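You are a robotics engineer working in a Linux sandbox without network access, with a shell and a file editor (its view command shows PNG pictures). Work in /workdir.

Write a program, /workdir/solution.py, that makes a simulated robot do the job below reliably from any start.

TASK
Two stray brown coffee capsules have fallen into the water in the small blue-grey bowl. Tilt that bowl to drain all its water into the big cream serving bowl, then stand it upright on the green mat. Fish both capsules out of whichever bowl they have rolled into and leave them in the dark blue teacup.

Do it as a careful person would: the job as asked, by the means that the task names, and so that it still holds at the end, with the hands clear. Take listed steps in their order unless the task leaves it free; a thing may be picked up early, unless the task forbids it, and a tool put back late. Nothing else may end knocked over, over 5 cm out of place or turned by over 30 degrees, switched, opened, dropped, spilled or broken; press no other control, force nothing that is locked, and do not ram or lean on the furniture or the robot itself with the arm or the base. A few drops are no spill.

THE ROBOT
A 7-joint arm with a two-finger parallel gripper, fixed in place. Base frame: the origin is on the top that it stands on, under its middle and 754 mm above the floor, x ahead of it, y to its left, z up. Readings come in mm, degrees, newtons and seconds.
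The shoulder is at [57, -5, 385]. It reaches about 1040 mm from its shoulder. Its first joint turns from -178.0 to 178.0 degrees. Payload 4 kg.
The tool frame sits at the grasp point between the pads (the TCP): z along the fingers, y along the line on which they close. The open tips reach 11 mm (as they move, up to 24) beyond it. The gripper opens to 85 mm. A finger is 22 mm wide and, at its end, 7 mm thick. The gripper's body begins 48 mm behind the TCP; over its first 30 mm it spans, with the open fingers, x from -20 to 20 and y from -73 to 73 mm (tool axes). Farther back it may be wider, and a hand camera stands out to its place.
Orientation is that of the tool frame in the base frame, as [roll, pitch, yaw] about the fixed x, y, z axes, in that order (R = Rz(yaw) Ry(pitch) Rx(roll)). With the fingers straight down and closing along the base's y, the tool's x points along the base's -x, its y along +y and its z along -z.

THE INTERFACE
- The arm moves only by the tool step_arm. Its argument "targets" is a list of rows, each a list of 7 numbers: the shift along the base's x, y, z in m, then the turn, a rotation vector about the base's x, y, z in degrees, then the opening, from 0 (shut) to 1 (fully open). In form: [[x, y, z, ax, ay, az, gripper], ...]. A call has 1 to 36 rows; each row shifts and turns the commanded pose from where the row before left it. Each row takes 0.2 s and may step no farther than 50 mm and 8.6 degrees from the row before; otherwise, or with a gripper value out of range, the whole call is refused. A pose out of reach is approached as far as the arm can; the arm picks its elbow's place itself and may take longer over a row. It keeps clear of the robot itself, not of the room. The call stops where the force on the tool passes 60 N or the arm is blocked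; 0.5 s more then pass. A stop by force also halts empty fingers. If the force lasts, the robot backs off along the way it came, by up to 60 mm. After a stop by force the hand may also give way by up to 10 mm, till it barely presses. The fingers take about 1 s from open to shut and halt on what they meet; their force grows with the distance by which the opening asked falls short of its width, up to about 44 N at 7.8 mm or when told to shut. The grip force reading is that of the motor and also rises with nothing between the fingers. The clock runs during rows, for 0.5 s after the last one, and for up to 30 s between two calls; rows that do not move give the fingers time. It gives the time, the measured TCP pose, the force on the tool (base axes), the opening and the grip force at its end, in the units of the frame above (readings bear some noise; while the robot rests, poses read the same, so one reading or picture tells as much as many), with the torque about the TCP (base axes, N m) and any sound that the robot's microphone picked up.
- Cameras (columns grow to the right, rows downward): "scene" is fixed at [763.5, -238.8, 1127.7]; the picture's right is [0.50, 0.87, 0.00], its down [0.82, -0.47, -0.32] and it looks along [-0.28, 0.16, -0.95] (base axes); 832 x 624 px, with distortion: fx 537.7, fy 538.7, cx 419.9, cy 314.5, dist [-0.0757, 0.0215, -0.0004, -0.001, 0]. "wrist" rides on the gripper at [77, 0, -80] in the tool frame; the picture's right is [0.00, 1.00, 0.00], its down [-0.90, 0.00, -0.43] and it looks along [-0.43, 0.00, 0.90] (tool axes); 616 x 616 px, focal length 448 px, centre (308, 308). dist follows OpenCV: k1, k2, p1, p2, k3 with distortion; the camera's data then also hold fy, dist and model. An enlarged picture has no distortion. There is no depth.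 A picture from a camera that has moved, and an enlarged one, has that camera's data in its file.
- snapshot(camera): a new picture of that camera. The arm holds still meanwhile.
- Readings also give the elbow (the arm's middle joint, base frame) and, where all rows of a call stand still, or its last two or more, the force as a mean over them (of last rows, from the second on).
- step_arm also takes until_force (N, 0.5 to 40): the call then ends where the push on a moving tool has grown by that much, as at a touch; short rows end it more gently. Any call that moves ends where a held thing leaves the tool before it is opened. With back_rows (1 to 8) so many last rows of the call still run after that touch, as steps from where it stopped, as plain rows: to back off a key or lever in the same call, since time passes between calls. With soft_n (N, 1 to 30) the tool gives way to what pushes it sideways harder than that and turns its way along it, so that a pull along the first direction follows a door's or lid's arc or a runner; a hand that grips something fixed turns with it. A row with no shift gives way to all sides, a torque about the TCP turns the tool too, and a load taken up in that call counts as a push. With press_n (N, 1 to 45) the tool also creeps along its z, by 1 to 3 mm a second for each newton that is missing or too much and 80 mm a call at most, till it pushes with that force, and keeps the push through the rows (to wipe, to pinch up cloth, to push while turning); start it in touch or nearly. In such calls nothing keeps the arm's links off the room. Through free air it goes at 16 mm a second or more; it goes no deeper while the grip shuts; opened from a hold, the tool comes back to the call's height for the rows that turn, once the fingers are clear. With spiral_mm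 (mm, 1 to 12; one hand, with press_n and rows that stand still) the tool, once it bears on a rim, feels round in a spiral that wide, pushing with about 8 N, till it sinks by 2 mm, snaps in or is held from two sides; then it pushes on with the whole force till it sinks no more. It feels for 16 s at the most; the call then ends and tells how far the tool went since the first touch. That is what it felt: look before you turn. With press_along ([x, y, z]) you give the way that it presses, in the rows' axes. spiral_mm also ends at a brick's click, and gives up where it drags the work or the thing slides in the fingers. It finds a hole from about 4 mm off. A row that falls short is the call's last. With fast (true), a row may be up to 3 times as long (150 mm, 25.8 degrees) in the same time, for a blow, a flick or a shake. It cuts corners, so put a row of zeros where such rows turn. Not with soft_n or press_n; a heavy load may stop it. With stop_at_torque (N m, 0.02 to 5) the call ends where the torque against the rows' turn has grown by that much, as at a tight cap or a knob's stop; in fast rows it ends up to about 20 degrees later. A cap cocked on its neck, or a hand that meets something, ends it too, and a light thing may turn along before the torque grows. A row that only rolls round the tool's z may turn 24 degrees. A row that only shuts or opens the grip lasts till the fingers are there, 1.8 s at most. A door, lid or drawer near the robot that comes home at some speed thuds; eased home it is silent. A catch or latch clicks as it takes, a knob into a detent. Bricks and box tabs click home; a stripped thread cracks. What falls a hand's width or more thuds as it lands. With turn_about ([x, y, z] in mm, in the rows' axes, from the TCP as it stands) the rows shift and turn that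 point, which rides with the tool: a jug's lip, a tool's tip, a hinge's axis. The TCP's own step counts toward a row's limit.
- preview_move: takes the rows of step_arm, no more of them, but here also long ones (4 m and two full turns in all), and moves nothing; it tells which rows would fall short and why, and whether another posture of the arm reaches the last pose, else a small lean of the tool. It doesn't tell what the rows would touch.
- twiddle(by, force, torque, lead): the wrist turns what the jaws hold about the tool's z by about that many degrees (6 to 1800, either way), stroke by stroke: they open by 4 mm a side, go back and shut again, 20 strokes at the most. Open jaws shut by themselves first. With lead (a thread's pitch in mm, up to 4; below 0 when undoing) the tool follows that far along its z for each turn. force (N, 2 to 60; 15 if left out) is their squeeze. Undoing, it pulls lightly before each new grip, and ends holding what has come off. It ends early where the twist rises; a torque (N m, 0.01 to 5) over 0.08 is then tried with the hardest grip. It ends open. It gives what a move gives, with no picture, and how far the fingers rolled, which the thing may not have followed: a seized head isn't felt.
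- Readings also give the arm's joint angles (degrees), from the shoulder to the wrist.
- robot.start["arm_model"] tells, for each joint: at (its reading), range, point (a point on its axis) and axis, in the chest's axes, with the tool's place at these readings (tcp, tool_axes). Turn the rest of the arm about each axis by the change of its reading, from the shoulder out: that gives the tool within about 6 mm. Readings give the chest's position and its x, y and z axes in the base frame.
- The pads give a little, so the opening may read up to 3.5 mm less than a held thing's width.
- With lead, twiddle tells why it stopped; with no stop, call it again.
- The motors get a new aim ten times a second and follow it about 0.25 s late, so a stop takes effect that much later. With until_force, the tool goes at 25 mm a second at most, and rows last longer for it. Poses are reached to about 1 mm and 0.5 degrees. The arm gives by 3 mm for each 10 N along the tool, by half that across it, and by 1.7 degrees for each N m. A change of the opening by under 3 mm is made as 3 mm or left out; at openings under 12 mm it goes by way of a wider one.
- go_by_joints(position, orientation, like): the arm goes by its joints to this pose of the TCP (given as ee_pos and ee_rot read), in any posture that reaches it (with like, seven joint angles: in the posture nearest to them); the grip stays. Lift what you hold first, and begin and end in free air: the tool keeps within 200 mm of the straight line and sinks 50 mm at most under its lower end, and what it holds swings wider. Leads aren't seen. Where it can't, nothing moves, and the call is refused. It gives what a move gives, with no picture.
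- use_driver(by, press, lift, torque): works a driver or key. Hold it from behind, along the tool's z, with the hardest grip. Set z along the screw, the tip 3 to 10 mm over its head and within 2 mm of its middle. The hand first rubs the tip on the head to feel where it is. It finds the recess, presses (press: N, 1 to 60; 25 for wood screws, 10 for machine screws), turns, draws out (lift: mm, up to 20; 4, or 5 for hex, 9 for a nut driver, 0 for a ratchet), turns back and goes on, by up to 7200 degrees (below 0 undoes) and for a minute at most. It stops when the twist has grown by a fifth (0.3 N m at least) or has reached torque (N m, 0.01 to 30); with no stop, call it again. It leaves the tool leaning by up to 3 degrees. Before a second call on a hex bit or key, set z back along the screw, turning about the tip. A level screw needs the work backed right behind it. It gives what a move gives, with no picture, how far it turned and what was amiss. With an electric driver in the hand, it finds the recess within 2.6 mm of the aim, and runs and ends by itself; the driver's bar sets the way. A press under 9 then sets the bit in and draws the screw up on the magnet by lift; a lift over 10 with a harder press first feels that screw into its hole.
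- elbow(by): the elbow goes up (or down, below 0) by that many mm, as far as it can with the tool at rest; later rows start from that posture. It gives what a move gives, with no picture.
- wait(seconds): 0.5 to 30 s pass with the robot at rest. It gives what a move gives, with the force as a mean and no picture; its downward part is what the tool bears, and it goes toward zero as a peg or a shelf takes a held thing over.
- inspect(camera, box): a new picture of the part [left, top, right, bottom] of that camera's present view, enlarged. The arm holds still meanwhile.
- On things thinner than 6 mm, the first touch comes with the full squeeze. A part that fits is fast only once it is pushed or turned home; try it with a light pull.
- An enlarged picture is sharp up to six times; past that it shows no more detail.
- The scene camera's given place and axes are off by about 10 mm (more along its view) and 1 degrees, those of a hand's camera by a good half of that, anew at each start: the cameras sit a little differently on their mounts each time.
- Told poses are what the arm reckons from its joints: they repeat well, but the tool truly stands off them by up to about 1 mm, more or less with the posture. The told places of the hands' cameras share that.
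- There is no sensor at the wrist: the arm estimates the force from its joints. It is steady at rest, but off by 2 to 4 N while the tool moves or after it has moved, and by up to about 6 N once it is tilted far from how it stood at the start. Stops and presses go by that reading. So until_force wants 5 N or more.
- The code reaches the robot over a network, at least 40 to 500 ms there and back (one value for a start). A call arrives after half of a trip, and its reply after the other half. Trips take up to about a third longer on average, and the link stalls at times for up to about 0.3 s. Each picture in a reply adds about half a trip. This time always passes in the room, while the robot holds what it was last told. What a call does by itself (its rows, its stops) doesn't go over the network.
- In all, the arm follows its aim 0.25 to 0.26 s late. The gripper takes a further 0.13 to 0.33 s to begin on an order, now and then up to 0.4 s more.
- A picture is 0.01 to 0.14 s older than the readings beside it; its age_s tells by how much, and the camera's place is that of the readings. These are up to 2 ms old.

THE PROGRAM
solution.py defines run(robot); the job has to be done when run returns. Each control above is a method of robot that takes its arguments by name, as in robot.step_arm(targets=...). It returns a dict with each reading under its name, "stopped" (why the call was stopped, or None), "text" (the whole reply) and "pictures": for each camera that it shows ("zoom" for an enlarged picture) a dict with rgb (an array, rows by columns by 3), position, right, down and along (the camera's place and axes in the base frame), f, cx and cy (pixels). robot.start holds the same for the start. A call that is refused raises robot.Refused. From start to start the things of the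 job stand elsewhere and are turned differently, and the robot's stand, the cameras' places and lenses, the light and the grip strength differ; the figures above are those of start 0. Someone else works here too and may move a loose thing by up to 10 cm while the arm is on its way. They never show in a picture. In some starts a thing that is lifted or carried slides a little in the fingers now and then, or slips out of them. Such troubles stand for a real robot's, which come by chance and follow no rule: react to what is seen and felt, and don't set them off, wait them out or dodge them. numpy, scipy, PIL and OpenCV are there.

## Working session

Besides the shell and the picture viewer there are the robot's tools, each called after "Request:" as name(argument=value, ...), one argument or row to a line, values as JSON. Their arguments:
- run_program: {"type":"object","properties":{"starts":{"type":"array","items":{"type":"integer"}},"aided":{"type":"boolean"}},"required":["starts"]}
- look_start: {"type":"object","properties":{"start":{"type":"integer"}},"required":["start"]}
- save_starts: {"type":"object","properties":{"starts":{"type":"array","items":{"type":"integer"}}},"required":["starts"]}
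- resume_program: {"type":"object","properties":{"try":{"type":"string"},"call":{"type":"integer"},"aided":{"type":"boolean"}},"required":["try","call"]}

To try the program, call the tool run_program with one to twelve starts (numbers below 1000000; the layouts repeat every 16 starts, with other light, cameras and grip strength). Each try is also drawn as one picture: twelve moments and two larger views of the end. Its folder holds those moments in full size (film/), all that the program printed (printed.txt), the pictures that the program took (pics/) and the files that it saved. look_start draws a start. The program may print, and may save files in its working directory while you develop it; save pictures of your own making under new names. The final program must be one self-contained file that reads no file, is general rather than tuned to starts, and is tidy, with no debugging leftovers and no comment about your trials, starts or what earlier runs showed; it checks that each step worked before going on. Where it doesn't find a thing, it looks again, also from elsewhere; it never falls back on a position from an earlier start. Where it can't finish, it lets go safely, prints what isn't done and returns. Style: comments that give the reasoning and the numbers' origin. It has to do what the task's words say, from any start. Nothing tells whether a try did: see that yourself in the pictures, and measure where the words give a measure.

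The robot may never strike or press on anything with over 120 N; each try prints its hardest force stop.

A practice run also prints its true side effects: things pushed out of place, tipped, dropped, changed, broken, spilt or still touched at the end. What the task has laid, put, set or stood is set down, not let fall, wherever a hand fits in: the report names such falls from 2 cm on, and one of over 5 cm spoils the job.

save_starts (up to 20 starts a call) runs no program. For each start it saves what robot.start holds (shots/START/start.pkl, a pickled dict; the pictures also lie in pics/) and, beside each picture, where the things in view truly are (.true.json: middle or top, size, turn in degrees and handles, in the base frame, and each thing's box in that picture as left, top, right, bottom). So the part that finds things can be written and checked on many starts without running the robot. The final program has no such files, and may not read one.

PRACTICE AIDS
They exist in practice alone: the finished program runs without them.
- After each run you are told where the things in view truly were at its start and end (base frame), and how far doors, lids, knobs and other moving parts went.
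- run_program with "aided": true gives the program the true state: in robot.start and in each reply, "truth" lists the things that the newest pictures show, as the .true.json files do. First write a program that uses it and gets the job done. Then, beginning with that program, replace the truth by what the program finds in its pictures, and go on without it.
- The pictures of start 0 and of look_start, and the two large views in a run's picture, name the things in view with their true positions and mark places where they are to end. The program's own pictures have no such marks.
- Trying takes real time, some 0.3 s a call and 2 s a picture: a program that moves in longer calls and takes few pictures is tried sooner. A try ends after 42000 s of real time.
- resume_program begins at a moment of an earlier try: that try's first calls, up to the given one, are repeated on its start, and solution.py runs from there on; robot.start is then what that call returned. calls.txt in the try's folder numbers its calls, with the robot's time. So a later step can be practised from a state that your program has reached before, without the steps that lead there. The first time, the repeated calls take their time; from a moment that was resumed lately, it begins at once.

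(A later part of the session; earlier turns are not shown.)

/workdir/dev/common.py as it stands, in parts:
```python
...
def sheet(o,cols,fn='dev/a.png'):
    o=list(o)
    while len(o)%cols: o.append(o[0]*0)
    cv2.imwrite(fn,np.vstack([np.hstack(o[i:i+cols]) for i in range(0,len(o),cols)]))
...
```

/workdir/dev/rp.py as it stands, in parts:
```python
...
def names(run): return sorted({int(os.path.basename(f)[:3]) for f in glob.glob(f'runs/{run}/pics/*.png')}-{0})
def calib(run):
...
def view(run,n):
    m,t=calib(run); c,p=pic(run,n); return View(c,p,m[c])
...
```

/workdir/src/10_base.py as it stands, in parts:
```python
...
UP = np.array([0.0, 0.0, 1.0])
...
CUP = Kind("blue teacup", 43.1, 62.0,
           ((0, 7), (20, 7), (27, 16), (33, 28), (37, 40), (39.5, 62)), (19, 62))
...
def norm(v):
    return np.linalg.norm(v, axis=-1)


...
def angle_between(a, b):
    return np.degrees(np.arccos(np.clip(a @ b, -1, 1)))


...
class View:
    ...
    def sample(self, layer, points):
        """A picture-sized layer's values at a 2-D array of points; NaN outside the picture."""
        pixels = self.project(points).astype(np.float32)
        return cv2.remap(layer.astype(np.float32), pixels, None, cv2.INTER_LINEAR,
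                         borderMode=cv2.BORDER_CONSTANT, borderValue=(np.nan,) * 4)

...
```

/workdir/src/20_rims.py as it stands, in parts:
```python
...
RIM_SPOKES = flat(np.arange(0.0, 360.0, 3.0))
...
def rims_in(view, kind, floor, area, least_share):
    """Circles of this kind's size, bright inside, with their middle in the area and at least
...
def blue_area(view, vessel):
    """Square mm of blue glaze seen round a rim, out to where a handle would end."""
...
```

```bash
cd /workdir && cat src/50_job.py
```

```text
# ---------------------------------------------------------------- the job
# Rolls of the hand for a look into a vessel, and for a second look if that showed nothing.
SIDES, OTHER_SIDES = (70, 0, -70), (95, 35, -35, -95)


class Job:
    def __init__(self, robot):
        self.arm = Arm(robot)
        self.table = TABLE_GUESS
        self.vessels = {}       # by kind, as last seen
        self.mat = None         # the middle of its top
        self.scene = None       # the last scene picture with the arm parked
        self.tidy_scene = None  # such a picture from before any capsule was carried
        self.bare_spot = None   # where the small bowl stood: nothing else stands there
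        self.hold = None        # how the small bowl sits in the hand
        self.drained = False
        self.count = 0          # of the capsules in the teacup
        self.in_cup = []        # the one that lies there, for the next to be laid beside or on
        self.tried = []         # the fingers' lines in the attempts at the present capsule

    @property
    def bowl_on_mat(self):
        # Within 35 of the middle, its foot is on the mat with 15 to spare.
        return self.drained and norm(self.vessels[SMALL].foot - self.mat) < 35

    def undone(self):
        steps = {"draining the small bowl": self.drained,
                 "standing it on the mat": self.bowl_on_mat,
                 "putting both capsules into the teacup": self.count == 2}
        return [step for step, done in steps.items() if not done]

    def work(self):
        self.survey()
        # With no mishap this takes three rounds: the bowl and each capsule.
        for _ in range(16):
            try:
                if self.bowl_on_mat:
                    self.move_capsule()
                else:
                    self.move_bowl()
            except Mishap as mishap:
                print(f"While {self.undone()[0]}: {mishap}.")
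                self.free_hand()
                if isinstance(mishap, Lost):
                    self.look_over()
            if not self.undone():
                self.look_over()        # clears the hand, and shows whether the bowl has stayed
                if not self.undone():
                    return
        raise Unfinished("too many attempts failed")

    def free_hand(self):
        """Puts what is held back where it was taken, the way it came, and goes up."""
        arm = self.arm
        if arm.trail:
            (tcp, rot), *later = arm.trail
            # It may have slid down in the fingers, so feel for the last 40.
            way = [(tcp + 40 * UP, rot)] + [pose for pose in later if pose[0][2] > tcp[2] + 40]
            for pose in reversed(way):
                with suppress(Mishap):      # the pose before a missed one is an easier one
                    arm.move(*pose, GENTLE)
            arm.feel(tcp, rot, CREEPING)
        arm.let_go(np.clip(arm.width + 6, WALL_OPENING, OPEN_WIDTH))
        arm.draw_back(np.clip(self.table + TRAVEL_HEIGHT - arm.tcp[2], 0, 100))

    # ------------------------------------------------------------ looking
    def overviews(self):
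        """The table from the scene camera, and then from the hand at several places."""
        self.arm.park()
        self.scene = self.arm.look("scene")
        yield self.scene
        for reach, way in ((400, -15), (700, -15), (700, 10), (450, 20), (350, 45)):
            yield self.arm.look_at(SHOULDER * [1, 1, 0] + reach * flat(way), 520)

    def look_over(self):
        """Finds the mat and the three vessels anew."""
        mat, found = None, {}
        for view in self.overviews():
            mat = find_mat(view, self.table) if mat is None else mat
            # The sugar bowl's lid makes up to 0.7 of the cup's rim, and may stand by its handle.
            for kind, share in ((SMALL, 0.45), (SERVING, 0.45), (CUP, 0.75)):
                if not found.get(kind):
                    found[kind] = find_vessel(view, kind, self.table, WORK_AREA, share)
            if mat is not None and all(found.values()):
                self.mat = mat
                self.vessels = {kind: sighting.vessel for kind, sighting in found.items()}
                return list(found.values())
        missing = [kind.name for kind in found if not found[kind]] + ["mat"] * (mat is None)
        raise Unfinished("not found standing on the table: " + ", ".join(missing))

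    def survey(self):
        """Calibrates the cameras on the three rims, seen from near and far and from all sides."""
        for _ in range(3):
            sightings = self.look_over()
            small, serving, cup = (self.vessels[kind].rim for kind in (SMALL, SERVING, CUP))
            between = (serving + cup) / 2
            for pose in ((small, 320, 0, 70), (small, 260, 10, 0), (small, 320, 0, -70),
                         (between, 460, 25, -50), (serving, 360, 45, 0), (cup, 280, 40, 0),
                         (between, 460, 25, 50), ((small + serving + cup) / 3, 520, 25, 0)):
                view = self.arm.look_at(*pose)
                # Before calibration the scene camera's places are off by up to 45.
                for kind, vessel in self.vessels.items():
                    if found := find_vessel(view, kind, self.table, vessel.around(70), 0.6):
                        sightings.append(found)
            while len(sightings) >= 12:
                mounts, table, misfits = calibrate(sightings)
                if max(misfits) < 1.2:
                    self.arm.mounts, self.table = mounts, table
                    self.look_over()
                    self.tidy_scene, self.bare_spot = self.scene, self.vessels[SMALL].foot
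                    return
                # Rims are round to under 1. One that fits worse was mistaken, or moved meanwhile.
                del sightings[np.argmax(misfits)]
        raise Unfinished("the pictures of the rims do not agree")

    def still_there(self, view, kind):
        """Updates a vessel's place, and tells if it is the old one within what a grasp can bear."""
        old = self.vessels[kind]
        floor = self.mat[2] if norm(old.foot - self.mat) < MAT_SIZE[1] / 2 else self.table
        # Someone may have moved it by up to 100.
        found = find_vessel(view, kind, floor, old.around(110))
        if not found:
            raise Lost(f"the {kind.name} was not where it had been seen")
        self.vessels[kind] = found.vessel
        return norm(found.vessel.foot[:2] - old.foot[:2]) < 5

    def look_into(self, kind, rolls):
        """Pictures into a vessel from several sides. They also tell its exact place."""
        self.arm.opening = OPEN_WIDTH       # takes the fingers out of the picture
        for _ in range(3):
            rim, views = self.vessels[kind].rim, []
            # Begin on the side where the camera is now.
            side = 1 if self.arm.rot[:, 0] @ flat(heading(rim - SHOULDER) + 90) > 0 else -1
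            for roll in rolls:
                views.append(self.arm.look_at(rim - 30 * UP, LOOK_DISTANCE, roll=side * roll))
                # The first picture may correct the place; the others must agree with it.
                if not self.still_there(views[-1], kind) and len(views) > 1:
                    break
            else:
                return views
        raise Mishap(f"the {kind.name} was not seen at rest")

    # ------------------------------------------------------------ the small bowl
    def move_bowl(self):
        self.take_bowl()
        if not self.drained:
            self.drain()
        self.stand_bowl()

    def take_bowl(self):
        arm, self.hold = self.arm, planned_hold()
        for _ in range(4):
            tcp, rot = bowl_grasp(self.vessels[SMALL], [self.vessels[SERVING], self.vessels[CUP]])
            arm.opening = WALL_OPENING
            # From 70 back the tips are 40 over the rim, and the camera sees most of it.
            arm.travel(tcp - 70 * rot[:, 2], rot)
            if self.still_there(arm.look("wrist"), SMALL):
                break
        else:
            raise Mishap("the small bowl was not seen at rest")
        tcp, rot = self.hold.tool_pose(self.vessels[SMALL].rim, rot @ self.hold.axes)
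        if arm.feel(tcp, rot):
            raise Mishap("the fingers met something on their way to the small bowl")
        arm.grip(0)
        if not arm.gripping or arm.width > 11:      # across its bend the wall reads 6 to 9
            raise Mishap("the fingers missed the small bowl's wall")
        arm.hold_on()
        arm.move(tcp + 15 * UP, rot, CREEPING)
        arm.move(tcp + (CARRY_HEIGHT - SMALL.height) * UP, rot, GENTLE)
        self.check_hold()
        if self.hold.slide > 10:        # half of what the hold has to spare
            raise Mishap("the small bowl slid down in the fingers")

    def carry(self, middle, way, pace=GENTLE, to_touch=False):
        """Brings the held bowl level, with its rim's middle there and its lip that way."""
        return self.arm.move(*self.hold.tool_pose(middle, turn("z", way)), pace, to_touch)

    def check_hold(self):
        """Measures the hold anew. The bowl must be level, for the scene camera to see its rim."""
        views = [self.arm.look("scene"), self.arm.look("wrist")]
        self.hold = measure_hold(views, *self.arm.measured_pose(), self.arm.width)
        return views

    def tilt_bowl(self, tilts, room, pace):
        for tilt in tilts:
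            self.arm.move(*pour_pose(self.hold, self.vessels[SERVING], tilt, room), pace)

    def line_up(self, clear):
        """Brings the level bowl over the serving bowl as that stands now. With the tool at the
        pose given as clear, the scene camera sees all of the big rim."""
        for _ in range(4):
            self.tilt_bowl([0], 32, GENTLE)
            serving = self.vessels[SERVING]
            arcs = [trace_rim(view, serving, SERVING.radius) for view in self.check_hold()]
            # The arm hides much of it. Its arcs in both pictures must add up to more than the
            # half circle that chance edges may make.
            if sum(a.share for a in arcs if norm(a.vessel.foot - serving.foot) < 10) > 0.55:
                return
            self.arm.move(*clear, GENTLE)
            if self.still_there(self.arm.look("scene"), SERVING):
                self.tilt_bowl([0], 32, GENTLE)
                return
        raise Mishap("the serving bowl was not seen at rest")

    def drain(self):
        lifted = self.arm.tcp, self.arm.rot
        for _ in range(3):
            self.line_up(lifted)
            hold = self.hold
            # Water starts to run at 12 to 25 and the wall is level at 77. The last step and
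            # the pause let the rest run off. The room left is more than one slide takes up.
            self.tilt_bowl([10, 20, 30, 45, 60, 75, 92], 24, POURING)
            self.arm.robot.wait(seconds=2.5)
            self.tilt_bowl([60, 30, 0], 40, STEADY)
            self.check_hold()
            # If it has not swivelled in the fingers, its wall was tipped past level.
            self.drained = angle_between(hold.axes[:, 2], self.hold.axes[:, 2]) < 10
            if self.drained:
                return
        raise Mishap("the small bowl did not follow the hand")

    def stand_bowl(self):
        arm = self.arm
        # The hand ends on the mat's right front, away from the tall glasses behind it.
        way = heading(self.mat - SHOULDER) + 50
        # By way of the bare spot the bowl passes over the least tableware.
        self.carry(self.bare_spot + CARRY_HEIGHT * UP, way + 70, STEADY)
        self.carry(self.mat + CARRY_HEIGHT * UP, way, STEADY)
        self.check_hold()
        self.carry(self.mat + (SMALL.height + 22) * UP, way, GENTLE)
        if not self.carry(self.mat + (SMALL.height - 20) * UP, way, CREEPING, to_touch=True):
            raise Mishap("the mat was not felt under the bowl")
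        arm.let_go(WALL_OPENING)
        arm.draw_back(100)
        self.look_over()
        self.check_table()
        self.tidy_scene = self.scene

    def check_table(self):
        """Tells of a puddle where the bowl was lifted. It can't be mended, so the job goes on."""
        # The bowl and its shadow leave a patch of up to 35000 square mm; a puddle widens that.
        if any(area > 43000 and norm(place - self.bare_spot) < 2 * SMALL.radius
               for place, area in new_patches(self.tidy_scene, self.scene, self.table)):
            print("The table looks wet. Not done: getting all the water into the serving bowl.")

    # ------------------------------------------------------------ the capsules
    def move_capsule(self):
        held = self.fish_capsule(SIDES) or self.pick_up_stray() or self.fish_capsule(OTHER_SIDES)
        if held:
            self.put_in_cup(held)
        views, before = self.look_into(CUP, SIDES if held else OTHER_SIDES), self.count
        self.count, self.in_cup = cup_contents(views, self.vessels[CUP])
        if self.count <= before:
            if not held:
                raise Unfinished("a capsule was not found")
            raise Mishap("the capsule was not seen in the teacup")

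    def fish_capsule(self, rolls):
        """Lifts a capsule out of a bowl and returns it in the tool frame, or None."""
        arm = self.arm
        for kind in sorted((SMALL, SERVING), key=lambda k: norm(self.vessels[k].foot - arm.tcp)):
            views = self.look_into(kind, rolls)
            bowl = self.vessels[kind]
            capsules = capsules_in(views, bowl, 2)
            if not capsules and kind is SERVING:
                # On restless water they drift between the pictures; the last one must do.
                capsules = capsules_in(views[-1:], bowl, 2)
            # The one farther from the wall comes first, unless the other lies on top of it.
            capsules.sort(key=lambda c: norm((c.centre - bowl.foot)[:2]) - 2 * c.centre[2])
            fixed = [bowl, Surroundings(self.mat)] if kind is SMALL else [bowl]
            for capsule in capsules:
                grasp = plan_grasp(capsule, grasp_postures(capsule, self.tried), fixed,
                                   set(capsules) - {capsule})
                if grasp:
                    return self.take_capsule(capsule, grasp, afloat=kind is SERVING)
            if capsules:
                raise Mishap("the hand had no room at the capsules")
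        return None

    def pick_up_stray(self):
        """Lifts a capsule that has fallen on the table and returns it as held, or None."""
        self.look_over()
        vessels = self.vessels.values()
        for place, area in new_patches(self.tidy_scene, self.scene, self.table):
            outside = all(norm((place - v.foot)[:2]) > v.kind.radius for v in vessels)
            # A capsule covers 750 to 1100 square mm, and its shadow as much again at the most.
            if outside and 500 < area < 2400:
                capsule = Capsule(place, -UP)       # however it lies, the fingers square it up
                grasp = plan_grasp(capsule, grasp_postures(capsule, self.tried), vessels, [])
                if grasp:
                    return self.take_capsule(capsule, grasp, afloat=False)
        return None

    def take_capsule(self, capsule, grasp, afloat):
        arm, rot = self.arm, grasp[1]
        self.tried.append(rot[:, 1])
        capsule = self.reach_for(capsule, grasp, afloat)
        # At 26 the squeeze on its body, 30 wide, is mild, and fingers that slip off the flange
        # still catch it. Its narrow end needs 22.
        for opening in (26, 22):
            arm.grip(opening)
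            if arm.gripping:
                break
        else:
            raise Mishap("the fingers missed the capsule")
        arm.hold_on()
        held = Capsule((capsule.centre - arm.tcp) @ rot * [1, 0, 1], capsule.axis @ rot)
        arm.draw_back(90)
        self.tried = []
        return held

    def reach_for(self, capsule, grasp, afloat):
        """Brings the fingers round a capsule, wherever it drifts, and returns it as last seen."""
        arm, bowl, drifting = self.arm, self.vessels[SERVING], False
        # From 100 back the tips are over the rims, and from 45 back still over the capsules.
        # The last look, with the fingers down, leaves it the least time to drift on.
        for back, go in ((100, arm.travel), (45, arm.feel), (0, arm.feel)):
            tcp, rot, arm.opening = grasp
            touched = go(*within_reach(tcp - back * rot[:, 2], rot))
            if touched and norm(tcp - arm.tcp) > 8:
                raise Mishap("the hand met something on its way to the capsule")
            if touched or back == 0 and not drifting:
                return capsule
            if afloat:
                view = arm.look("wrist")
                drifting = drifting or not lies_there(view, bowl, capsule)
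            if drifting:
                capsule = track_capsule(view, bowl, capsule)
                grasp = plan_grasp(capsule, [(0, rot)], [bowl], [])
                if not grasp:
                    raise Mishap("the capsule drifted to where the hand had no room")
        arm.feel(grasp[0], rot)
        return capsule

    def put_in_cup(self, held):
        arm = self.arm
        for _ in range(3):
            rim = self.vessels[CUP].rim
            arm.travel(*within_reach(rim, hand_at(rim, 0, 0), PAST_THE_LOAD), STEADY)
            if self.still_there(arm.look("wrist"), CUP):
                break
        else:
            raise Mishap("the teacup was not seen at rest")
        cup = self.vessels[CUP]
        opening = arm.width + 5     # the pads give by up to 3.5
        tcp, rot = plan_release(held, opening, cup, [self.vessels[SERVING]], self.in_cup)
        arm.move(*within_reach(np.array([*tcp[:2], cup.rim[2] + 65]), rot), STEADY)
        arm.feel(tcp, rot)
        # Stopped with its middle well over the rim, it might roll off outside.
        if (arm.tcp + rot @ held.centre)[2] > cup.rim[2] + 14:
            raise Mishap("the capsule did not go into the teacup")
        arm.let_go(opening)
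        # Sliding down, it may wedge its flange between the pads. From 12 higher on, the cup has
        # room for an opening wider than its longest diagonal, which is 40.6.
        arm.feel(arm.tcp + 12 * UP, rot)
        arm.grip(max(opening, 42))
        arm.move(*within_reach(arm.tcp + 60 * UP, rot), GENTLE)


def run(robot):
    job = Job(robot)
    try:
        job.work()
    except Exception as trouble:    # whatever the cause, nothing may be left hanging in the hand
        print(f"Stopped: {trouble}. Not done: {'; '.join(job.undone()) or 'the last check'}.")
        try:
            job.free_hand()
        except (Unfinished, robot.Refused) as hindrance:
            print(f"The hand could not be freed: {hindrance}.")
```

```bash
cd /workdir && cat src/10_base.py src/30_hold.py
```

```text
"""Drain the small bowl into the serving bowl, stand it on the mat, and put both
coffee capsules into the blue teacup.

The scene camera finds the things roughly. The hand camera measures them, after it
has been calibrated on the rims themselves. The small bowl is pinched by its wall
and tilted about its lip. Each capsule is fitted with a model in three pictures, taken
with a hand pose that clears the bowl, and lowered into the cup. Lengths are in mm,
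angles in degrees and forces in N, in the base frame unless said otherwise.
"""
from contextlib import suppress
from dataclasses import dataclass, replace
from functools import cache, cached_property
from itertools import product

import cv2
import numpy as np
from scipy import ndimage, optimize
from scipy.spatial.transform import Rotation

# ---------------------------------------------------------------- the robot
SHOULDER = np.array([60.0, 0.0, 385.0])
WRIST_TO_TCP = 309.5        # from the arm model
# Shoulder to wrist is 735 with the arm straight and 243 with the elbow folded.
# Near either end the arm tracks badly, so poses are planned within these bounds.
STRETCH_MIN, STRETCH_MAX = 285.0, 715.0
OPEN_WIDTH = 85.0
CAMERA_IN_TOOL = np.array([77.0, 0.0, -80.0])
# A line of sight (tool axes) a little above the picture's middle, clear of the fingers.
SIGHT_IN_TOOL = np.array([-0.36, 0.0, 0.933])
PAST_THE_LOAD = np.array([30.0, 0.0, 150.0])    # a held capsule hides no part of a cup there
# Fingers down and the camera on the far side: the last joint is then at mid-range.
HAND_DOWN = np.diag([1.0, -1.0, -1.0])
UP = np.array([0.0, 0.0, 1.0])


# ---------------------------------------------------------------- the things
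@dataclass(frozen=True)
class Kind:
    """A round vessel: the outside as measured in pictures, the inside by touch."""
    name: str
    radius: float       # of the rim's bright edge
    height: float       # of that edge over the foot
    inside: tuple       # (radius, height) along the inner surface, from middle to rim
    levels: tuple       # the range of heights at which a capsule's middle may come to rest in it

    @cached_property
    def gap_map(self):
        """Signed distance from the china by height (rows) and radius (columns), in 1 mm
        cells. All between the inner surface and the table counts as china."""
        z, r = np.mgrid[:300, :300]
        radii, heights = np.array(self.inside).T
        solid = (z <= np.interp(r, radii, heights)) & (r <= self.radius + 1) | (z == 0)
        return np.where(solid, 1 - ndimage.distance_transform_edt(solid),
                        ndimage.distance_transform_edt(~solid))


SMALL = Kind("small bowl", 85.0, 59.5, ((0, 6), (56, 6), (70, 21), (79, 61)), (19, 50))
SERVING = Kind("serving bowl", 124.6, 100.0,
               ((0, 8), (52, 8), (83, 33), (95, 45), (108, 66), (119, 100)), (27, 39))
CUP = Kind("blue teacup", 43.1, 62.0,
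           ((0, 7), (20, 7), (27, 16), (33, 28), (37, 40), (39.5, 62)), (19, 62))
MAT_SIZE, MAT_THICKNESS = np.array([290.0, 215.0]), 6.0
GLASS_HEIGHT = 160.0        # wine glasses are the tallest things near the arm's ways
TABLE_GUESS = -5.0          # the robot's foot is a few mm over the top; measured later
WORK_AREA = (np.array([100.0, -400.0]), np.array([1150.0, 600.0]))   # what the arm reaches


@dataclass(frozen=True)
class Vessel:
    kind: Kind
    foot: np.ndarray    # the middle of its underside

    @property
    def rim(self):
        return self.foot + UP * self.kind.height

    def around(self, margin):
        return self.foot[:2] - margin, self.foot[:2] + margin

    def distance(self, points):
        """How far points are from it or from what it stands on; below 0 inside."""
        local = points - self.foot
        return ndimage.map_coordinates(self.kind.gap_map, [local[..., 2], norm(local[..., :2])],
                                       order=1, mode="nearest") + np.minimum(local[..., 2], 0)


@dataclass(frozen=True)
class Surroundings:
    """Room kept for whatever stands round the mat, since glass hardly shows in pictures."""
    mat: np.ndarray

    def distance(self, points):
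        local = points - self.mat
        return np.maximum(MAT_SIZE[0] / 2 - norm(local[..., :2]), local[..., 2] - GLASS_HEIGHT)


class Unfinished(Exception):
    """The job cannot go on; the text says why."""


class Mishap(Unfinished):
    """A step went wrong in a way that a new look and a new attempt may mend."""


class Lost(Mishap):
    """A vessel has to be looked for anew."""


# ---------------------------------------------------------------- geometry
def turn(axis, degrees):
    return Rotation.from_euler(axis, degrees, degrees=True).as_matrix()


def norm(v):
    return np.linalg.norm(v, axis=-1)


def heading(v):
    return np.degrees(np.arctan2(v[1], v[0]))


def flat(degrees):
    """Level unit vectors with the given headings."""
    a = np.radians(degrees)
    return np.stack([np.cos(a), np.sin(a), np.zeros_like(a)], axis=-1)


def angle_between(a, b):
    return np.degrees(np.arccos(np.clip(a @ b, -1, 1)))


def twist_between(start, end):
    return Rotation.from_matrix(end @ start.T).as_rotvec(degrees=True)


def shoulder_to_wrist(tcp, rot):
    return tcp - WRIST_TO_TCP * rot[:, 2] - SHOULDER


def in_reach(tcp, rot):
    return STRETCH_MIN <= norm(shoulder_to_wrist(tcp, rot)) <= STRETCH_MAX


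def within_reach(place, rot, offset=np.zeros(3)):
    """The pose that puts a point of the tool at a place, leant only as far as reach demands."""
    sideways = flat(heading(place - SHOULDER) - 90)
    for lean in sorted(range(-40, 61, 2), key=abs):
        leant = Rotation.from_rotvec(lean * sideways, degrees=True).as_matrix() @ rot
        if in_reach(place - leant @ offset, leant):
            return place - leant @ offset, leant
    raise Unfinished("a place is out of reach")


def hand_at(place, lean, roll):
    """Tool axes over a place: fingers leaning away from the robot, rolled about their line."""
    return turn("z", heading(place - SHOULDER)) @ turn("y", -lean) @ turn("z", roll) @ HAND_DOWN


def level_grid(low, high, z, pitch):
    """Points of a level plane; rows run along y and columns along x."""
    x, y = np.meshgrid(np.arange(low[0], high[0], pitch), np.arange(low[1], high[1], pitch))
    return np.stack([x, y, np.full_like(x, z)], axis=-1)


# ---------------------------------------------------------------- pictures
class View:
    """A picture with its camera. The columns of axes are right, down and along."""

    def __init__(self, camera, picture, mount_error):
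        self.camera = camera
        self.picture = picture
        self.rgb = cv2.GaussianBlur(np.asarray(picture["rgb"], np.float32), (0, 0), 0.7)
        self.position, self.axes = self.mounted(mount_error)
        self.calibrated = mount_error.any()
        self.focal = np.array([picture["f"], picture.get("fy", picture["f"])])
        self.centre = np.array([picture["cx"], picture["cy"]]) - 0.5    # as array indices
        self.distortion = picture.get("dist")

    def mounted(self, error):
        """The told place and axes, corrected by a shift and a turn in the camera's axes."""
        axes = np.column_stack([self.picture[k] for k in ("right", "down", "along")])
        return (self.picture["position"] + axes @ error[:3],
                axes @ Rotation.from_rotvec(error[3:], degrees=True).as_matrix())

    def project(self, points):
        local = (points - self.position) @ self.axes
        xy = np.clip(local[..., :2] / np.maximum(local[..., 2:], 1.0), -3, 3)
        if self.distortion is not None:
            k1, k2, p1, p2, k3 = self.distortion
            x, y = xy[..., 0], xy[..., 1]
            r2 = x * x + y * y
            gain = 1 + r2 * (k1 + r2 * (k2 + r2 * k3))
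            xy = np.stack([x * gain + 2 * p1 * x * y + p2 * (r2 + 2 * x * x),
                           y * gain + 2 * p2 * x * y + p1 * (r2 + 2 * y * y)], axis=-1)
        return xy * self.focal + self.centre

    def pixel_size(self, point):
        return norm(point - self.position) / self.focal[0]

    def sample(self, layer, points):
        """A picture-sized layer's values at a 2-D array of points; NaN outside the picture."""
        pixels = self.project(points).astype(np.float32)
        return cv2.remap(layer.astype(np.float32), pixels, None, cv2.INTER_LINEAR,
                         borderMode=cv2.BORDER_CONSTANT, borderValue=(np.nan,) * 4)

    @cached_property
    def whiteness(self):
        """China is bright in all colours; wood, mat, napkin and blue glaze each lack one.
        The root evens out edges in light and in shade."""
        return np.sqrt(self.rgb.min(axis=2) + 4)

    @cached_property
    def green(self):
        red, green, blue = np.moveaxis(self.rgb, 2, 0)
        return (green > 1.12 * red + 1) & (green > 1.25 * blue + 2)

    @cached_property
    def paleness(self):
        """Green over red: about 0.9 on china, in light or shade, and 0.45 on a capsule."""
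        return (self.rgb[..., 1] + 2) / (self.rgb[..., 0] + 2)


def best_fit(score, bounds, population=15, rounds=50):
    """The parameters within bounds that score highest; score takes one set in each row."""
    result = optimize.differential_evolution(
        lambda x: -score(x.T), bounds, popsize=population, maxiter=rounds, tol=1e-3, seed=0,
        strategy="randtobest1bin", recombination=0.9, vectorized=True, updating="deferred",
        polish=False)
    return result.x, -result.fun


# ---------------------------------------------------------------- holding the small bowl
WALL_OPENING = 34.0         # 14 of play on either side of the wall
PINCH = tip_reach(7) * UP   # between the tips when they are shut on the wall (tool frame)
CARRY_HEIGHT = 190.0        # of the rim over the table: the foot is 30 over the serving bowl
LOADED_OVERHANG = 640.0     # with the wrist 700 out, the shoulder cannot lift the full bowl
# Rings round the rim, the foot of the wall and the base, from the rim's middle.
BOWL_OUTSIDE = np.vstack([radius * RIM_SPOKES + z * UP for radius, z in
                          ((85, 0), (81, -19), (76, -38), (66, -52), (56, -60), (28, -60))])


@dataclass(frozen=True)
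class Hold:
    """The held bowl in the tool frame: its rim's middle, and its axes (x to the lip, z up)."""
    middle: np.ndarray
    axes: np.ndarray
    slide: float = 0.0      # toward the tips, since it was taken

    def tool_pose(self, middle, axes):
        rot = axes @ self.axes.T
        return middle - rot @ self.middle, rot


def planned_hold():
    """The wall pinched a quarter turn from the lip, so that no water runs over the hand and
    the camera ends up on top. With under 26 of wall between the pads, the full bowl pries a
    weak grip open. So the tips go as deep as they can hold, 5 past the bend at the wall's
    foot, which leaves 20 to spare. Across that bend the pads lean by 20."""
    rot = turn("z", 180) @ turn("x", -20) @ HAND_DOWN
    tcp = np.array([0.0, -68.0, -44.0]) - rot @ PINCH
    return Hold(-rot.T @ tcp, rot.T)


def bowl_grasp(bowl, others):
    """The tool pose to take the bowl: on its left as the robot sees it, or as near that as
    there is room. Its near side is too close to the base for the wrist."""
    for swing in sorted(range(-100, 41, 10), key=abs):
        way = heading(bowl.foot - SHOULDER) + 180 + swing
        tcp, rot = planned_hold().tool_pose(bowl.rim, turn("z", way))
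        # The outer tip comes within 8 of the table; other vessels may be about as near.
        if (in_reach(tcp, rot) and in_reach(tcp - 70 * rot[:, 2], rot)
                and gap(others, tcp + hand_points(WALL_OPENING) @ rot.T) > 7):
            return tcp, rot
    raise Unfinished("the hand has no room at the small bowl")


def measure_hold(views, tcp, rot, width):
    """How the bowl sits now. Between flat pads it can shift two ways, sag and swivel."""
    planned = planned_hold()
    spokes = RIM_SPOKES @ planned.axes.T

    def moved(x):
        # Flat between the pads, the wall reads 4. More than that is its slant, over the 30
        # between its contacts or what a slide has left of them. As planned it reads 7.
        sag = np.degrees((width - 4) / np.minimum(46 - x[:, 1], 30) - (7 - 4) / 30)
        turns = turn("xy", np.column_stack([sag, x[:, 2]]))
        shifted = planned.middle + x[:, :2] @ [[1, 0, 0], [0, 0, 1]]
        return PINCH + np.einsum("nij,nj->ni", turns, shifted - PINCH), turns

    def score(x):
        middles, turns = moved(x)
        middles, outward = tcp + middles @ rot.T, spokes @ np.swapaxes(turns, 1, 2) @ rot.T
        total = 0.0
        for view in views:
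            pixel = view.pixel_size(middles[0])
            inner, outer = (view.sample(view.whiteness, middles[:, None] + outward * (
                SMALL.radius + GLARE * pixel + side * (1 + pixel))) for side in (-1, 1))
            total = total + np.nansum(np.tanh(np.maximum(inner - outer, 0) / 4), axis=1)
        # Where the pictures leave it open, prefer the hold as planned.
        return total - 2 * norm(x / [10, 15, 4])

    x, _ = best_fit(score, [(-20, 20), (-4, 32), (-25, 25)], 60, 40)
    middles, turns = moved(x[None])
    return Hold(middles[0], turns[0] @ planned.axes, x[1])


def overhang(pose):
    """How far out from the shoulder the wrist stands, on the level."""
    return norm(shoulder_to_wrist(*pose)[:2])


def pour_pose(hold, serving, tilt, room):
    """The tool pose that holds the lip over the serving bowl at this tilt: as low as keeps
    that much room between the bowls, for a short stream, but not under the big one's rim."""
    outward = heading(serving.foot - SHOULDER)
    # The wrist can stay 150 short of the lip. If that is not enough, pour into the near half.
    nearer = np.clip(norm((serving.foot - SHOULDER)[:2]) - 150 - LOADED_OVERHANG, 0, 65)
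    poses = []
    # Pouring to the right and a little toward the robot keeps the wrist at mid-range and
    # off the laid part of the table. Swing from that only as far as the load demands.
    for swing in sorted(range(-30, 61, 3), key=abs):
        way = outward - 115 + swing
        axes = turn("z", way) @ turn("y", tilt)
        # The stream lands about 40 beyond the lip, and so within 70 of the middle.
        lip = serving.rim + (15 - 0.4 * nearer) * flat(way) - nearer * flat(outward)
        middle = lip - SMALL.radius * axes[:, 0]
        while gap([serving], middle + BOWL_OUTSIDE @ axes.T) < room:
            middle += 2 * UP
        poses.append(hold.tool_pose(middle, axes))
        if overhang(poses[-1]) <= LOADED_OVERHANG:
            break
    pose = min(poses, key=overhang)
    if not in_reach(*pose):
        raise Unfinished("the serving bowl is out of reach")
    return pose
```

```bash
cd /workdir && cat src/20_rims.py; cat dev/u16.py; cat dev/mk.sh dev/p2.py dev/p1.py dev/mkresume2.py; cat dev/kin.py
```

```text
# ---------------------------------------------------------------- finding rims and the mat
RIM_SPOKES = flat(np.arange(0.0, 360.0, 3.0))
GLARE = 0.65                # pixels by which blur moves a bright edge outward


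@dataclass
class Sighting:
    """A rim as one picture shows it."""
    view: View
    vessel: Vessel
    radius: float
    points: np.ndarray      # edge points that lie on the fitted circle

    @property
    def share(self):
        return len(self.points) / len(RIM_SPOKES)


def edge_points(view, centre, spokes, radius, slack):
    """On each spoke, the sharpest outward fall of whiteness within slack of the radius."""
    step = 0.25
    radii = np.arange(radius - slack - 1, radius + slack + 1 + step, step)
    profile = view.sample(view.whiteness, centre + spokes[:, None] * radii[:, None])
    pixel = view.pixel_size(centre)
    fall = -ndimage.gaussian_filter1d(profile, 0.5 * pixel / step, order=1, mode="nearest")
    fall = np.where(np.isnan(profile).any(axis=1, keepdims=True), 0, fall) * pixel / step
    best = fall.argmax(axis=1)
    # Grain gives falls of up to 0.15 a pixel; a peak at the window's end is no peak.
    good = (fall.max(axis=1) > 0.2) & (best > 1) & (best < len(radii) - 2)
    return (centre + spokes * radii[best, None])[good]


def trace_rim(view, vessel, radius):
    """Fits a level circle to the rim edge near a guess that is good to about 3 mm."""
    circle = np.array([*vessel.rim[:2], radius])
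    pixel = view.pixel_size(vessel.rim)
    # Hand-thrown rims are round to about 1 mm.
    tolerance = 1.0 + 0.4 * pixel
    for slack in (3 + pixel, 1 + pixel):
        points = edge_points(view, np.array([*circle[:2], vessel.rim[2]]), RIM_SPOKES,
                             circle[2], slack)
        if len(points) < 12:
            return Sighting(view, vessel, radius, points[:0])
        fit = optimize.least_squares(lambda c: norm(points[:, :2] - c[:2]) - c[2], circle,
                                     loss="cauchy", f_scale=tolerance / 2)
        circle = fit.x
    found = replace(vessel, foot=np.array([*circle[:2], vessel.foot[2]]))
    return Sighting(view, found, circle[2], points[np.abs(fit.fun) < tolerance])


def rims_in(view, kind, floor, area, least_share):
    """Circles of this kind's size, bright inside, with their middle in the area and at least
    that share of their edge seen. The best seen comes first."""
    low, high = area
    pitch = 2.0
    border = pitch * np.ceil((kind.radius * 1.05 + 5) / pitch)
    grid = level_grid(low - border, high + border, floor + kind.height, pitch)
    plan = cv2.GaussianBlur(view.sample(view.whiteness, grid), (5, 5), 0.8)
    gy, gx = np.nan_to_num(np.gradient(plan))
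    # Faint and strong edges vote nearly alike, so shadows do not matter.
    strength = np.hypot(gx, gy) / (np.hypot(gx, gy) + 0.25)
    direction = np.arctan2(-gy, -gx)
    n = int(border / pitch)
    y, x = np.mgrid[-n:n + 1, -n:n + 1] * pitch
    # The camera's height error makes a rim look up to 6 % larger or smaller.
    radii = kind.radius * np.array([0.95, 0.975, 1.0, 1.025, 1.05])
    votes = []
    for radius in radii:
        ring = np.exp(-0.5 * ((np.hypot(x, y) - radius) / 1.2) ** 2)
        ring /= 2 * ring.sum()
        # Two harmonics of the angle between edge and ring: only well aligned edges count.
        votes.append(sum(cv2.filter2D(strength * wave(k * direction), -1,
                                      ring * wave(k * np.arctan2(y, x)))
                         for k in (1, 3) for wave in (np.cos, np.sin))[n:-n, n:-n])
    best, size = np.max(votes, axis=0), np.argmax(votes, axis=0)
    rows, columns = np.nonzero((best == ndimage.maximum_filter(best, 11)) & (best > 0.12))
    order = np.argsort(-best[rows, columns])[:10]
    found = [trace_rim(view, Vessel(kind, np.array([*grid[r + n, c + n, :2], floor])),
                       radii[size[r, c]]) for r, c in zip(rows[order], columns[order])]
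    tolerance = 1.5 + kind.radius * (0.02 if view.calibrated else 0.06)
    found = [s for s in found if s.share >= least_share and abs(s.radius - kind.radius) < tolerance]
    return sorted(found, key=lambda s: -s.share)


def blue_area(view, vessel):
    """Square mm of blue glaze seen round a rim, out to where a handle would end."""
    sight = view.position - vessel.rim
    if angle_between(sight / norm(sight), UP) > 45:     # more of its background than of it
        return 0.0
    radii = vessel.kind.radius + np.arange(-5, 30)
    colours = view.sample(view.rgb, vessel.rim + RIM_SPOKES[:, None] * radii[:, None])
    # The white lip tells the colour cast of lamp and camera.
    white = np.nanmedian(colours[:, :4], axis=(0, 1)) + 1
    if white[2] < 0.4 * white[0] + 10:      # too brown or dark for china
        return 0.0
    red, _, blue = np.moveaxis(colours * white[0] / white, 2, 0)
    return np.sum((blue > 1.6 * red + 10) * radii) * 2 * np.pi / len(RIM_SPOKES)


def find_vessel(view, kind, floor, area, least_share=0.45):
    """The best sighting of this kind, or None. Chance edges make up to 0.4 of a circle."""
    found = rims_in(view, kind, floor, area, least_share)
    if kind is CUP:
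        # The other cup, the jug and the sugar bowl are as wide, but have no blue on them.
        blue = [blue_area(view, s.vessel) for s in found]
        found = [s for s, b in zip(found, blue) if b > max(30, 0.6 * max(blue))]
    return found[0] if found else None


def find_mat(view, table):
    """The middle of the mat's top, or None if its whole extent does not show."""
    pitch = 2.0
    grid = level_grid(WORK_AREA[0] - 100, WORK_AREA[1], table + MAT_THICKNESS, pitch)
    green = ndimage.binary_opening(view.sample(view.green, grid) > 0.5, iterations=2)
    # Closing bridges the pale line that runs round the mat.
    labels, count = ndimage.label(ndimage.binary_closing(green, iterations=3))
    if count == 0:
        return None
    largest = 1 + np.argmax(np.bincount(labels.ravel())[1:])
    middle, size, _ = cv2.minAreaRect(grid[labels == largest][:, :2].astype(np.float32))
    if np.abs(np.sort(size)[::-1] - MAT_SIZE).max() > 20:
        return None
    return np.array([*middle, table + MAT_THICKNESS])


# ---------------------------------------------------------------- calibrating the cameras
def calibrate(sightings):
    """Fits both cameras' mounts, the table's height and the rims' places to all sightings.

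    The mounts are off by up to 15 mm, too much for a capsule. Rims seen from several
    hand poses agree only for the right mount. Returns the mounts' errors by camera, the
    table's height, and each sighting's misfit.
    """
    cameras = ("wrist", "scene")
    guesses = {s.vessel.kind: s.vessel.foot[:2] for s in sightings}
    kinds = list(guesses)
    # The stated errors of the mounts: three shifts and three turns for each camera.
    spread = np.repeat([6.0, 0.6, 12.0, 1.0], 3)

    def misfits(x):
        for s in sightings:
            view, kind = s.view, s.vessel.kind
            position, axes = view.mounted(x[:12].reshape(2, 6)[cameras.index(view.camera)])
            rays = (s.points - view.position) @ view.axes @ axes.T
            rays *= (x[12] + kind.height - position[2]) / rays[:, 2:]
            middle = x[13:].reshape(-1, 2)[kinds.index(kind)]
            glare = GLARE * norm(rays) / view.focal[0]
            yield norm((position + rays)[:, :2] - middle) - kind.radius - glare

    start = np.concatenate([np.zeros(12), [TABLE_GUESS], *guesses.values()])
    x = optimize.least_squares(lambda x: np.concatenate([*misfits(x), 3 * x[:12] / spread]),
                               start).x
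    return (dict(zip(cameras, x[:12].reshape(2, 6))), x[12],
            [np.sqrt(np.mean(m ** 2)) for m in misfits(x)])

exec(open('dev/rp.py').read())
run='033_start153'; N=names(run); m,t=calib(run)
sc=[i for i,n in enumerate(N) if pic(run,n)[0]=='scene']
n=N[sc[-2]-1]; v=view(run,n); g=np.array([849,245.])
print(n,[(s.vessel.foot,s.share,s.radius,blue_area(v,s.vessel)) for s in rims_in(v,CUP,t,(g-110,g+110),.2)], v.position)
o=[v.picture['rgb'][:,:,::-1]]
for r in ('033_start142',):
    W=[k for k in names(r) if pic(r,k)[0]=='wrist'][-3:]
    for k in W[::2]:
        v=view(r,k); o.append(draw(v,[],v.position+v.axes[:,2]*270,70,616))
sheet(o,3)
cd /workdir; cat src/*.py $@ > solution.py; python3 -c "import solution"

np.set_printoptions(precision=1, suppress=True, linewidth=200)
def run(robot):
    arm=Arm(robot); arm.opening=0
    def say(t): print(t,np.round(arm.reading['joint angles']),np.round(arm.reading['elbow']),np.round(arm.reading['ee_pos']),np.round(arm.reading['ee_rot']),arm.reading.get('stopped'))
    say('start'); print(arm.reading['text'][:900])
    arm.reading=robot.elbow(by=400); say('up'); print(arm.reading['text'][:300])

def _work(self):
    self.survey()
    try: self.move_bowl()
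    except Mishap as m:
        print('MISHAP',m); print(self.arm.reading['text'][:700])
Job.work=_work
exec(open('dev/rp.py').read())
m,t=calib(sys.argv[1])
open('dev/resume.py','w').write(f'''
def _survey(self):
    self.arm.mounts={{k:np.array(v) for k,v in { {k:v.tolist() for k,v in m.items()} }.items()}}; self.table={float(t)}
    self.drained=True; self.arm.opening=self.arm.width
    self.look_over(); self.tidy_scene=self.scene
Job.survey=_survey
''')
import pickle,numpy as np
from scipy.spatial.transform import Rotation as Rot
M=pickle.load(open('/workdir/shots/0/start.pkl','rb'))['arm_model']
def fk(q,M=M):
    R=np.eye(3);t=np.zeros(3);pts=[]
    for a,p,ax,qq in zip(M['at'],M['point'],M['axis'],q):
        p=np.array(p);pts.append(R@p+t+[0,0,385]);r=Rot.from_rotvec(np.array(ax)*(qq-a),degrees=True).as_matrix()
        t=t+R@(p-r@p);R=R@r
    return R@np.array(M['tcp'])+t+[0,0,385],R@np.array(M['tool_axes']).T,np.array(pts)
if __name__=='__main__':
    np.set_printoptions(precision=2,suppress=True)
    for q in ([0]*7,[0,20,0,80,0,80,0],[0,20,0,80,0,80,90]): print(*fk(q),sep='\n')
```

```bash
cd /workdir && cat > dev/u17.py <<'E'
exec(open('dev/rp.py').read())
run='033_start153'; N=names(run); m,t=calib(run)
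g=np.array([849,245.]);o=[]
i=N.index(168) if 168 in N else None
print(N[-30:])
for n in N[i-2:i+1]:
    v=view(run,n)
    print(n,[(np.round(s.vessel.foot),round(s.share,2),round(s.radius,1),round(blue_area(v,s.vessel))) for s in rims_in(v,CUP,t,(g-110,g+110),.2)], v.position)
    s=v.position-np.array([849,245,57]); print(angle_between(s/norm(s),UP))
    o.append(v.picture['rgb'][:,:,::-1])
sheet(o,3)
E
python3 dev/u17.py; cat dev/rp.py; cat runs/033_start153/printed.txt; sed -n 28,60p runs/033_start143/calls.txt | cut -c1-150
```

```text
[131, 134, 138, 141, 143, 150, 161, 165, 168, 172, 175, 178, 182, 185, 188, 191, 195, 198, 201, 204, 208, 211, 214, 217, 221, 224, 227, 230, 234, 238]
161 [(array([851., 244.,  -7.]), 0.97, np.float64(43.3), 451), (array([817., 359.,  -7.]), 0.57, np.float64(42.3), 0), (array([765., 287.,  -7.]), 0.31, np.float64(43.9), 0), (array([758., 254.,  -7.]), 0.25, np.float64(44.3), 0), (array([773., 250.,  -7.]), 0.23, np.float64(41.0), 0), (array([905., 140.,  -7.]), 0.2, np.float64(45.0), 0)] [785.6 326.  283.5]
24.424285375512902
165 [(array([850., 245.,  -7.]), 1.0, np.float64(43.2), 340), (array([888., 181.,  -7.]), 0.32, np.float64(41.5), 0), (array([769., 236.,  -7.]), 0.23, np.float64(40.8), 0)] [869.6 249.8 303.7]
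4.907284101039041
168 [(array([850., 245.,  -7.]), 0.92, np.float64(43.4), 0), (array([869., 176.,  -7.]), 0.25, np.float64(41.2), 0), (array([777., 246.,  -7.]), 0.24, np.float64(45.2), 0), (array([918., 279.,  -7.]), 0.23, np.float64(42.8), 0), (array([748., 287.,  -7.]), 0.22, np.float64(43.2), 0), (array([771., 216.,  -7.]), 0.22, np.float64(43.5), 0)] [845.1 139.7 284.3]
24.867057849305226
# loads the pictures of an unhooked run, and calibrates as the program does
exec(open('dev/common.py').read())
import os
from PIL import Image
def pic(run,name):
    f=glob.glob(f'runs/{run}/pics/{int(name):03d}_*.png')[0]; d=json.load(open(f[:-4]+'.json'))
    d={k:(np.array(v) if isinstance(v,list) else v) for k,v in d.items()}
    d['rgb']=np.array(Image.open(f).convert('RGB')); return ('scene' if 'scene' in f else 'wrist'),d
def names(run): return sorted({int(os.path.basename(f)[:3]) for f in glob.glob(f'runs/{run}/pics/*.png')}-{0})
def calib(run):
    fn=f'runs/{run}/cal.pkl'
    if not os.path.exists(fn):
        N=names(run); k=[i for i,n in enumerate(N) if pic(run,n)[0]=='scene'][1]; V=[View(*pic(run,n),Z6) for n in N[:k]]
        S=[next(f for v in V if (f:=find_vessel(v,k,-5))) for k in (SMALL,SERVING,CUP)]; O=list(S)
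        for v in V[-8:]:
            O+=[f for g in S if (f:=find_vessel(v,g.vessel.kind,-5,g.vessel.around(70),.6))]
        while True:
            m,t,w=calibrate(O)
            if max(w)<1.2: break
            del O[np.argmax(w)]
        pickle.dump((m,t),open(fn,'wb'))
    return pickle.load(open(fn,'rb'))
def view(run,n):
    m,t=calib(run); c,p=pic(run,n); return View(c,p,m[c])
def triple(run,ns,kind):
    m,t=calib(run); vs=[view(run,n) for n in ns]
    return vs,find_vessel(vs[-1],kind,t+6*(kind is SMALL)).vessel
While putting both capsules into the teacup: the blue teacup was not where it had been seen.
28 43.6 s snapshot
29 49.2 s step_arm
30 51.1 s step_arm
31 51.2 s snapshot
32 54.8 s step_arm
33 56.4 s step_arm
34 58.2 s step_arm
35 61.0 s step_arm
36 61.0 s snapshot
37 61.2 s snapshot
38 66.8 s step_arm
39 66.9 s snapshot
40 67.1 s snapshot
41 69.8 s step_arm
42 72.2 s step_arm
43 75.4 s step_arm
44 78.6 s step_arm
45 82.4 s step_arm
46 85.5 s step_arm
47 88.8 s step_arm
48 91.9 s wait
49 94.0 s step_arm
50 97.1 s step_arm
51 99.8 s step_arm
52 99.9 s snapshot
53 100.0 s snapshot
54 104.1 s step_arm
55 106.1 s step_arm
56 108.7 s step_arm
57 114.5 s step_arm
58 117.1 s step_arm
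59 119.7 s step_arm
60 122.5 s step_arm
```

```bash
cd /workdir && cat >> dev/u17.py <<'E'
v=view(run,168); s=rims_in(v,CUP,t,(g-110,g+110),.2)[0]; vessel=s.vessel
radii = vessel.kind.radius + np.arange(-5, 30)
colours = v.sample(v.rgb, vessel.rim + RIM_SPOKES[:, None] * radii[:, None])
print(np.nanmedian(colours[:, :4], axis=(0, 1)))
white = np.nanmedian(colours[:, :4], axis=(0, 1)) + 1
c=(colours * white[0] / white).reshape(-1,3)
k=np.argsort(-(c[:,2]-1.6*c[:,0]))[:400:20]; print(np.round(c[k]))
E
python3 dev/u17.py | tail -22; grep -n "def sheet" -A8 dev/common.py
```

```text
24.867057849305226
[63.9 50.2 34.1]
[[ 78. 112. 219.]
 [ 78. 112. 215.]
 [ 73. 103. 202.]
 [ 70. 100. 194.]
 [ 59.  88. 173.]
 [108. 147. 244.]
 [ 45.  68. 137.]
 [ 48.  70. 138.]
 [ 57.  77. 148.]
 [ 56.  74. 142.]
 [117. 150. 232.]
 [ 56.  68. 126.]
 [ 21.  31.  64.]
 [ 49.  56. 103.]
 [ 48.  56.  97.]
 [ 49.  52.  95.]
 [ 52.  57.  93.]
 [ 16.  16.  27.]
 [  1.   0.   0.]
 [  1.   0.   1.]]
26:def sheet(o,cols,fn='dev/a.png'):
27-    o=list(o)
28-    while len(o)%cols: o.append(o[0]*0)
29-    cv2.imwrite(fn,np.vstack([np.hstack(o[i:i+cols]) for i in range(0,len(o),cols)]))
30-KINDS={k.name:k for k in (SMALL,SERVING,CUP)}
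31-def load(run):
32-    L=pickle.load(open(f'runs/{run}/log.pkl','rb'))
33-    for l in L:
34-        l['V']={KINDS[n]:Vessel(KINDS[n],f) for n,f in l['V'].items()}
```

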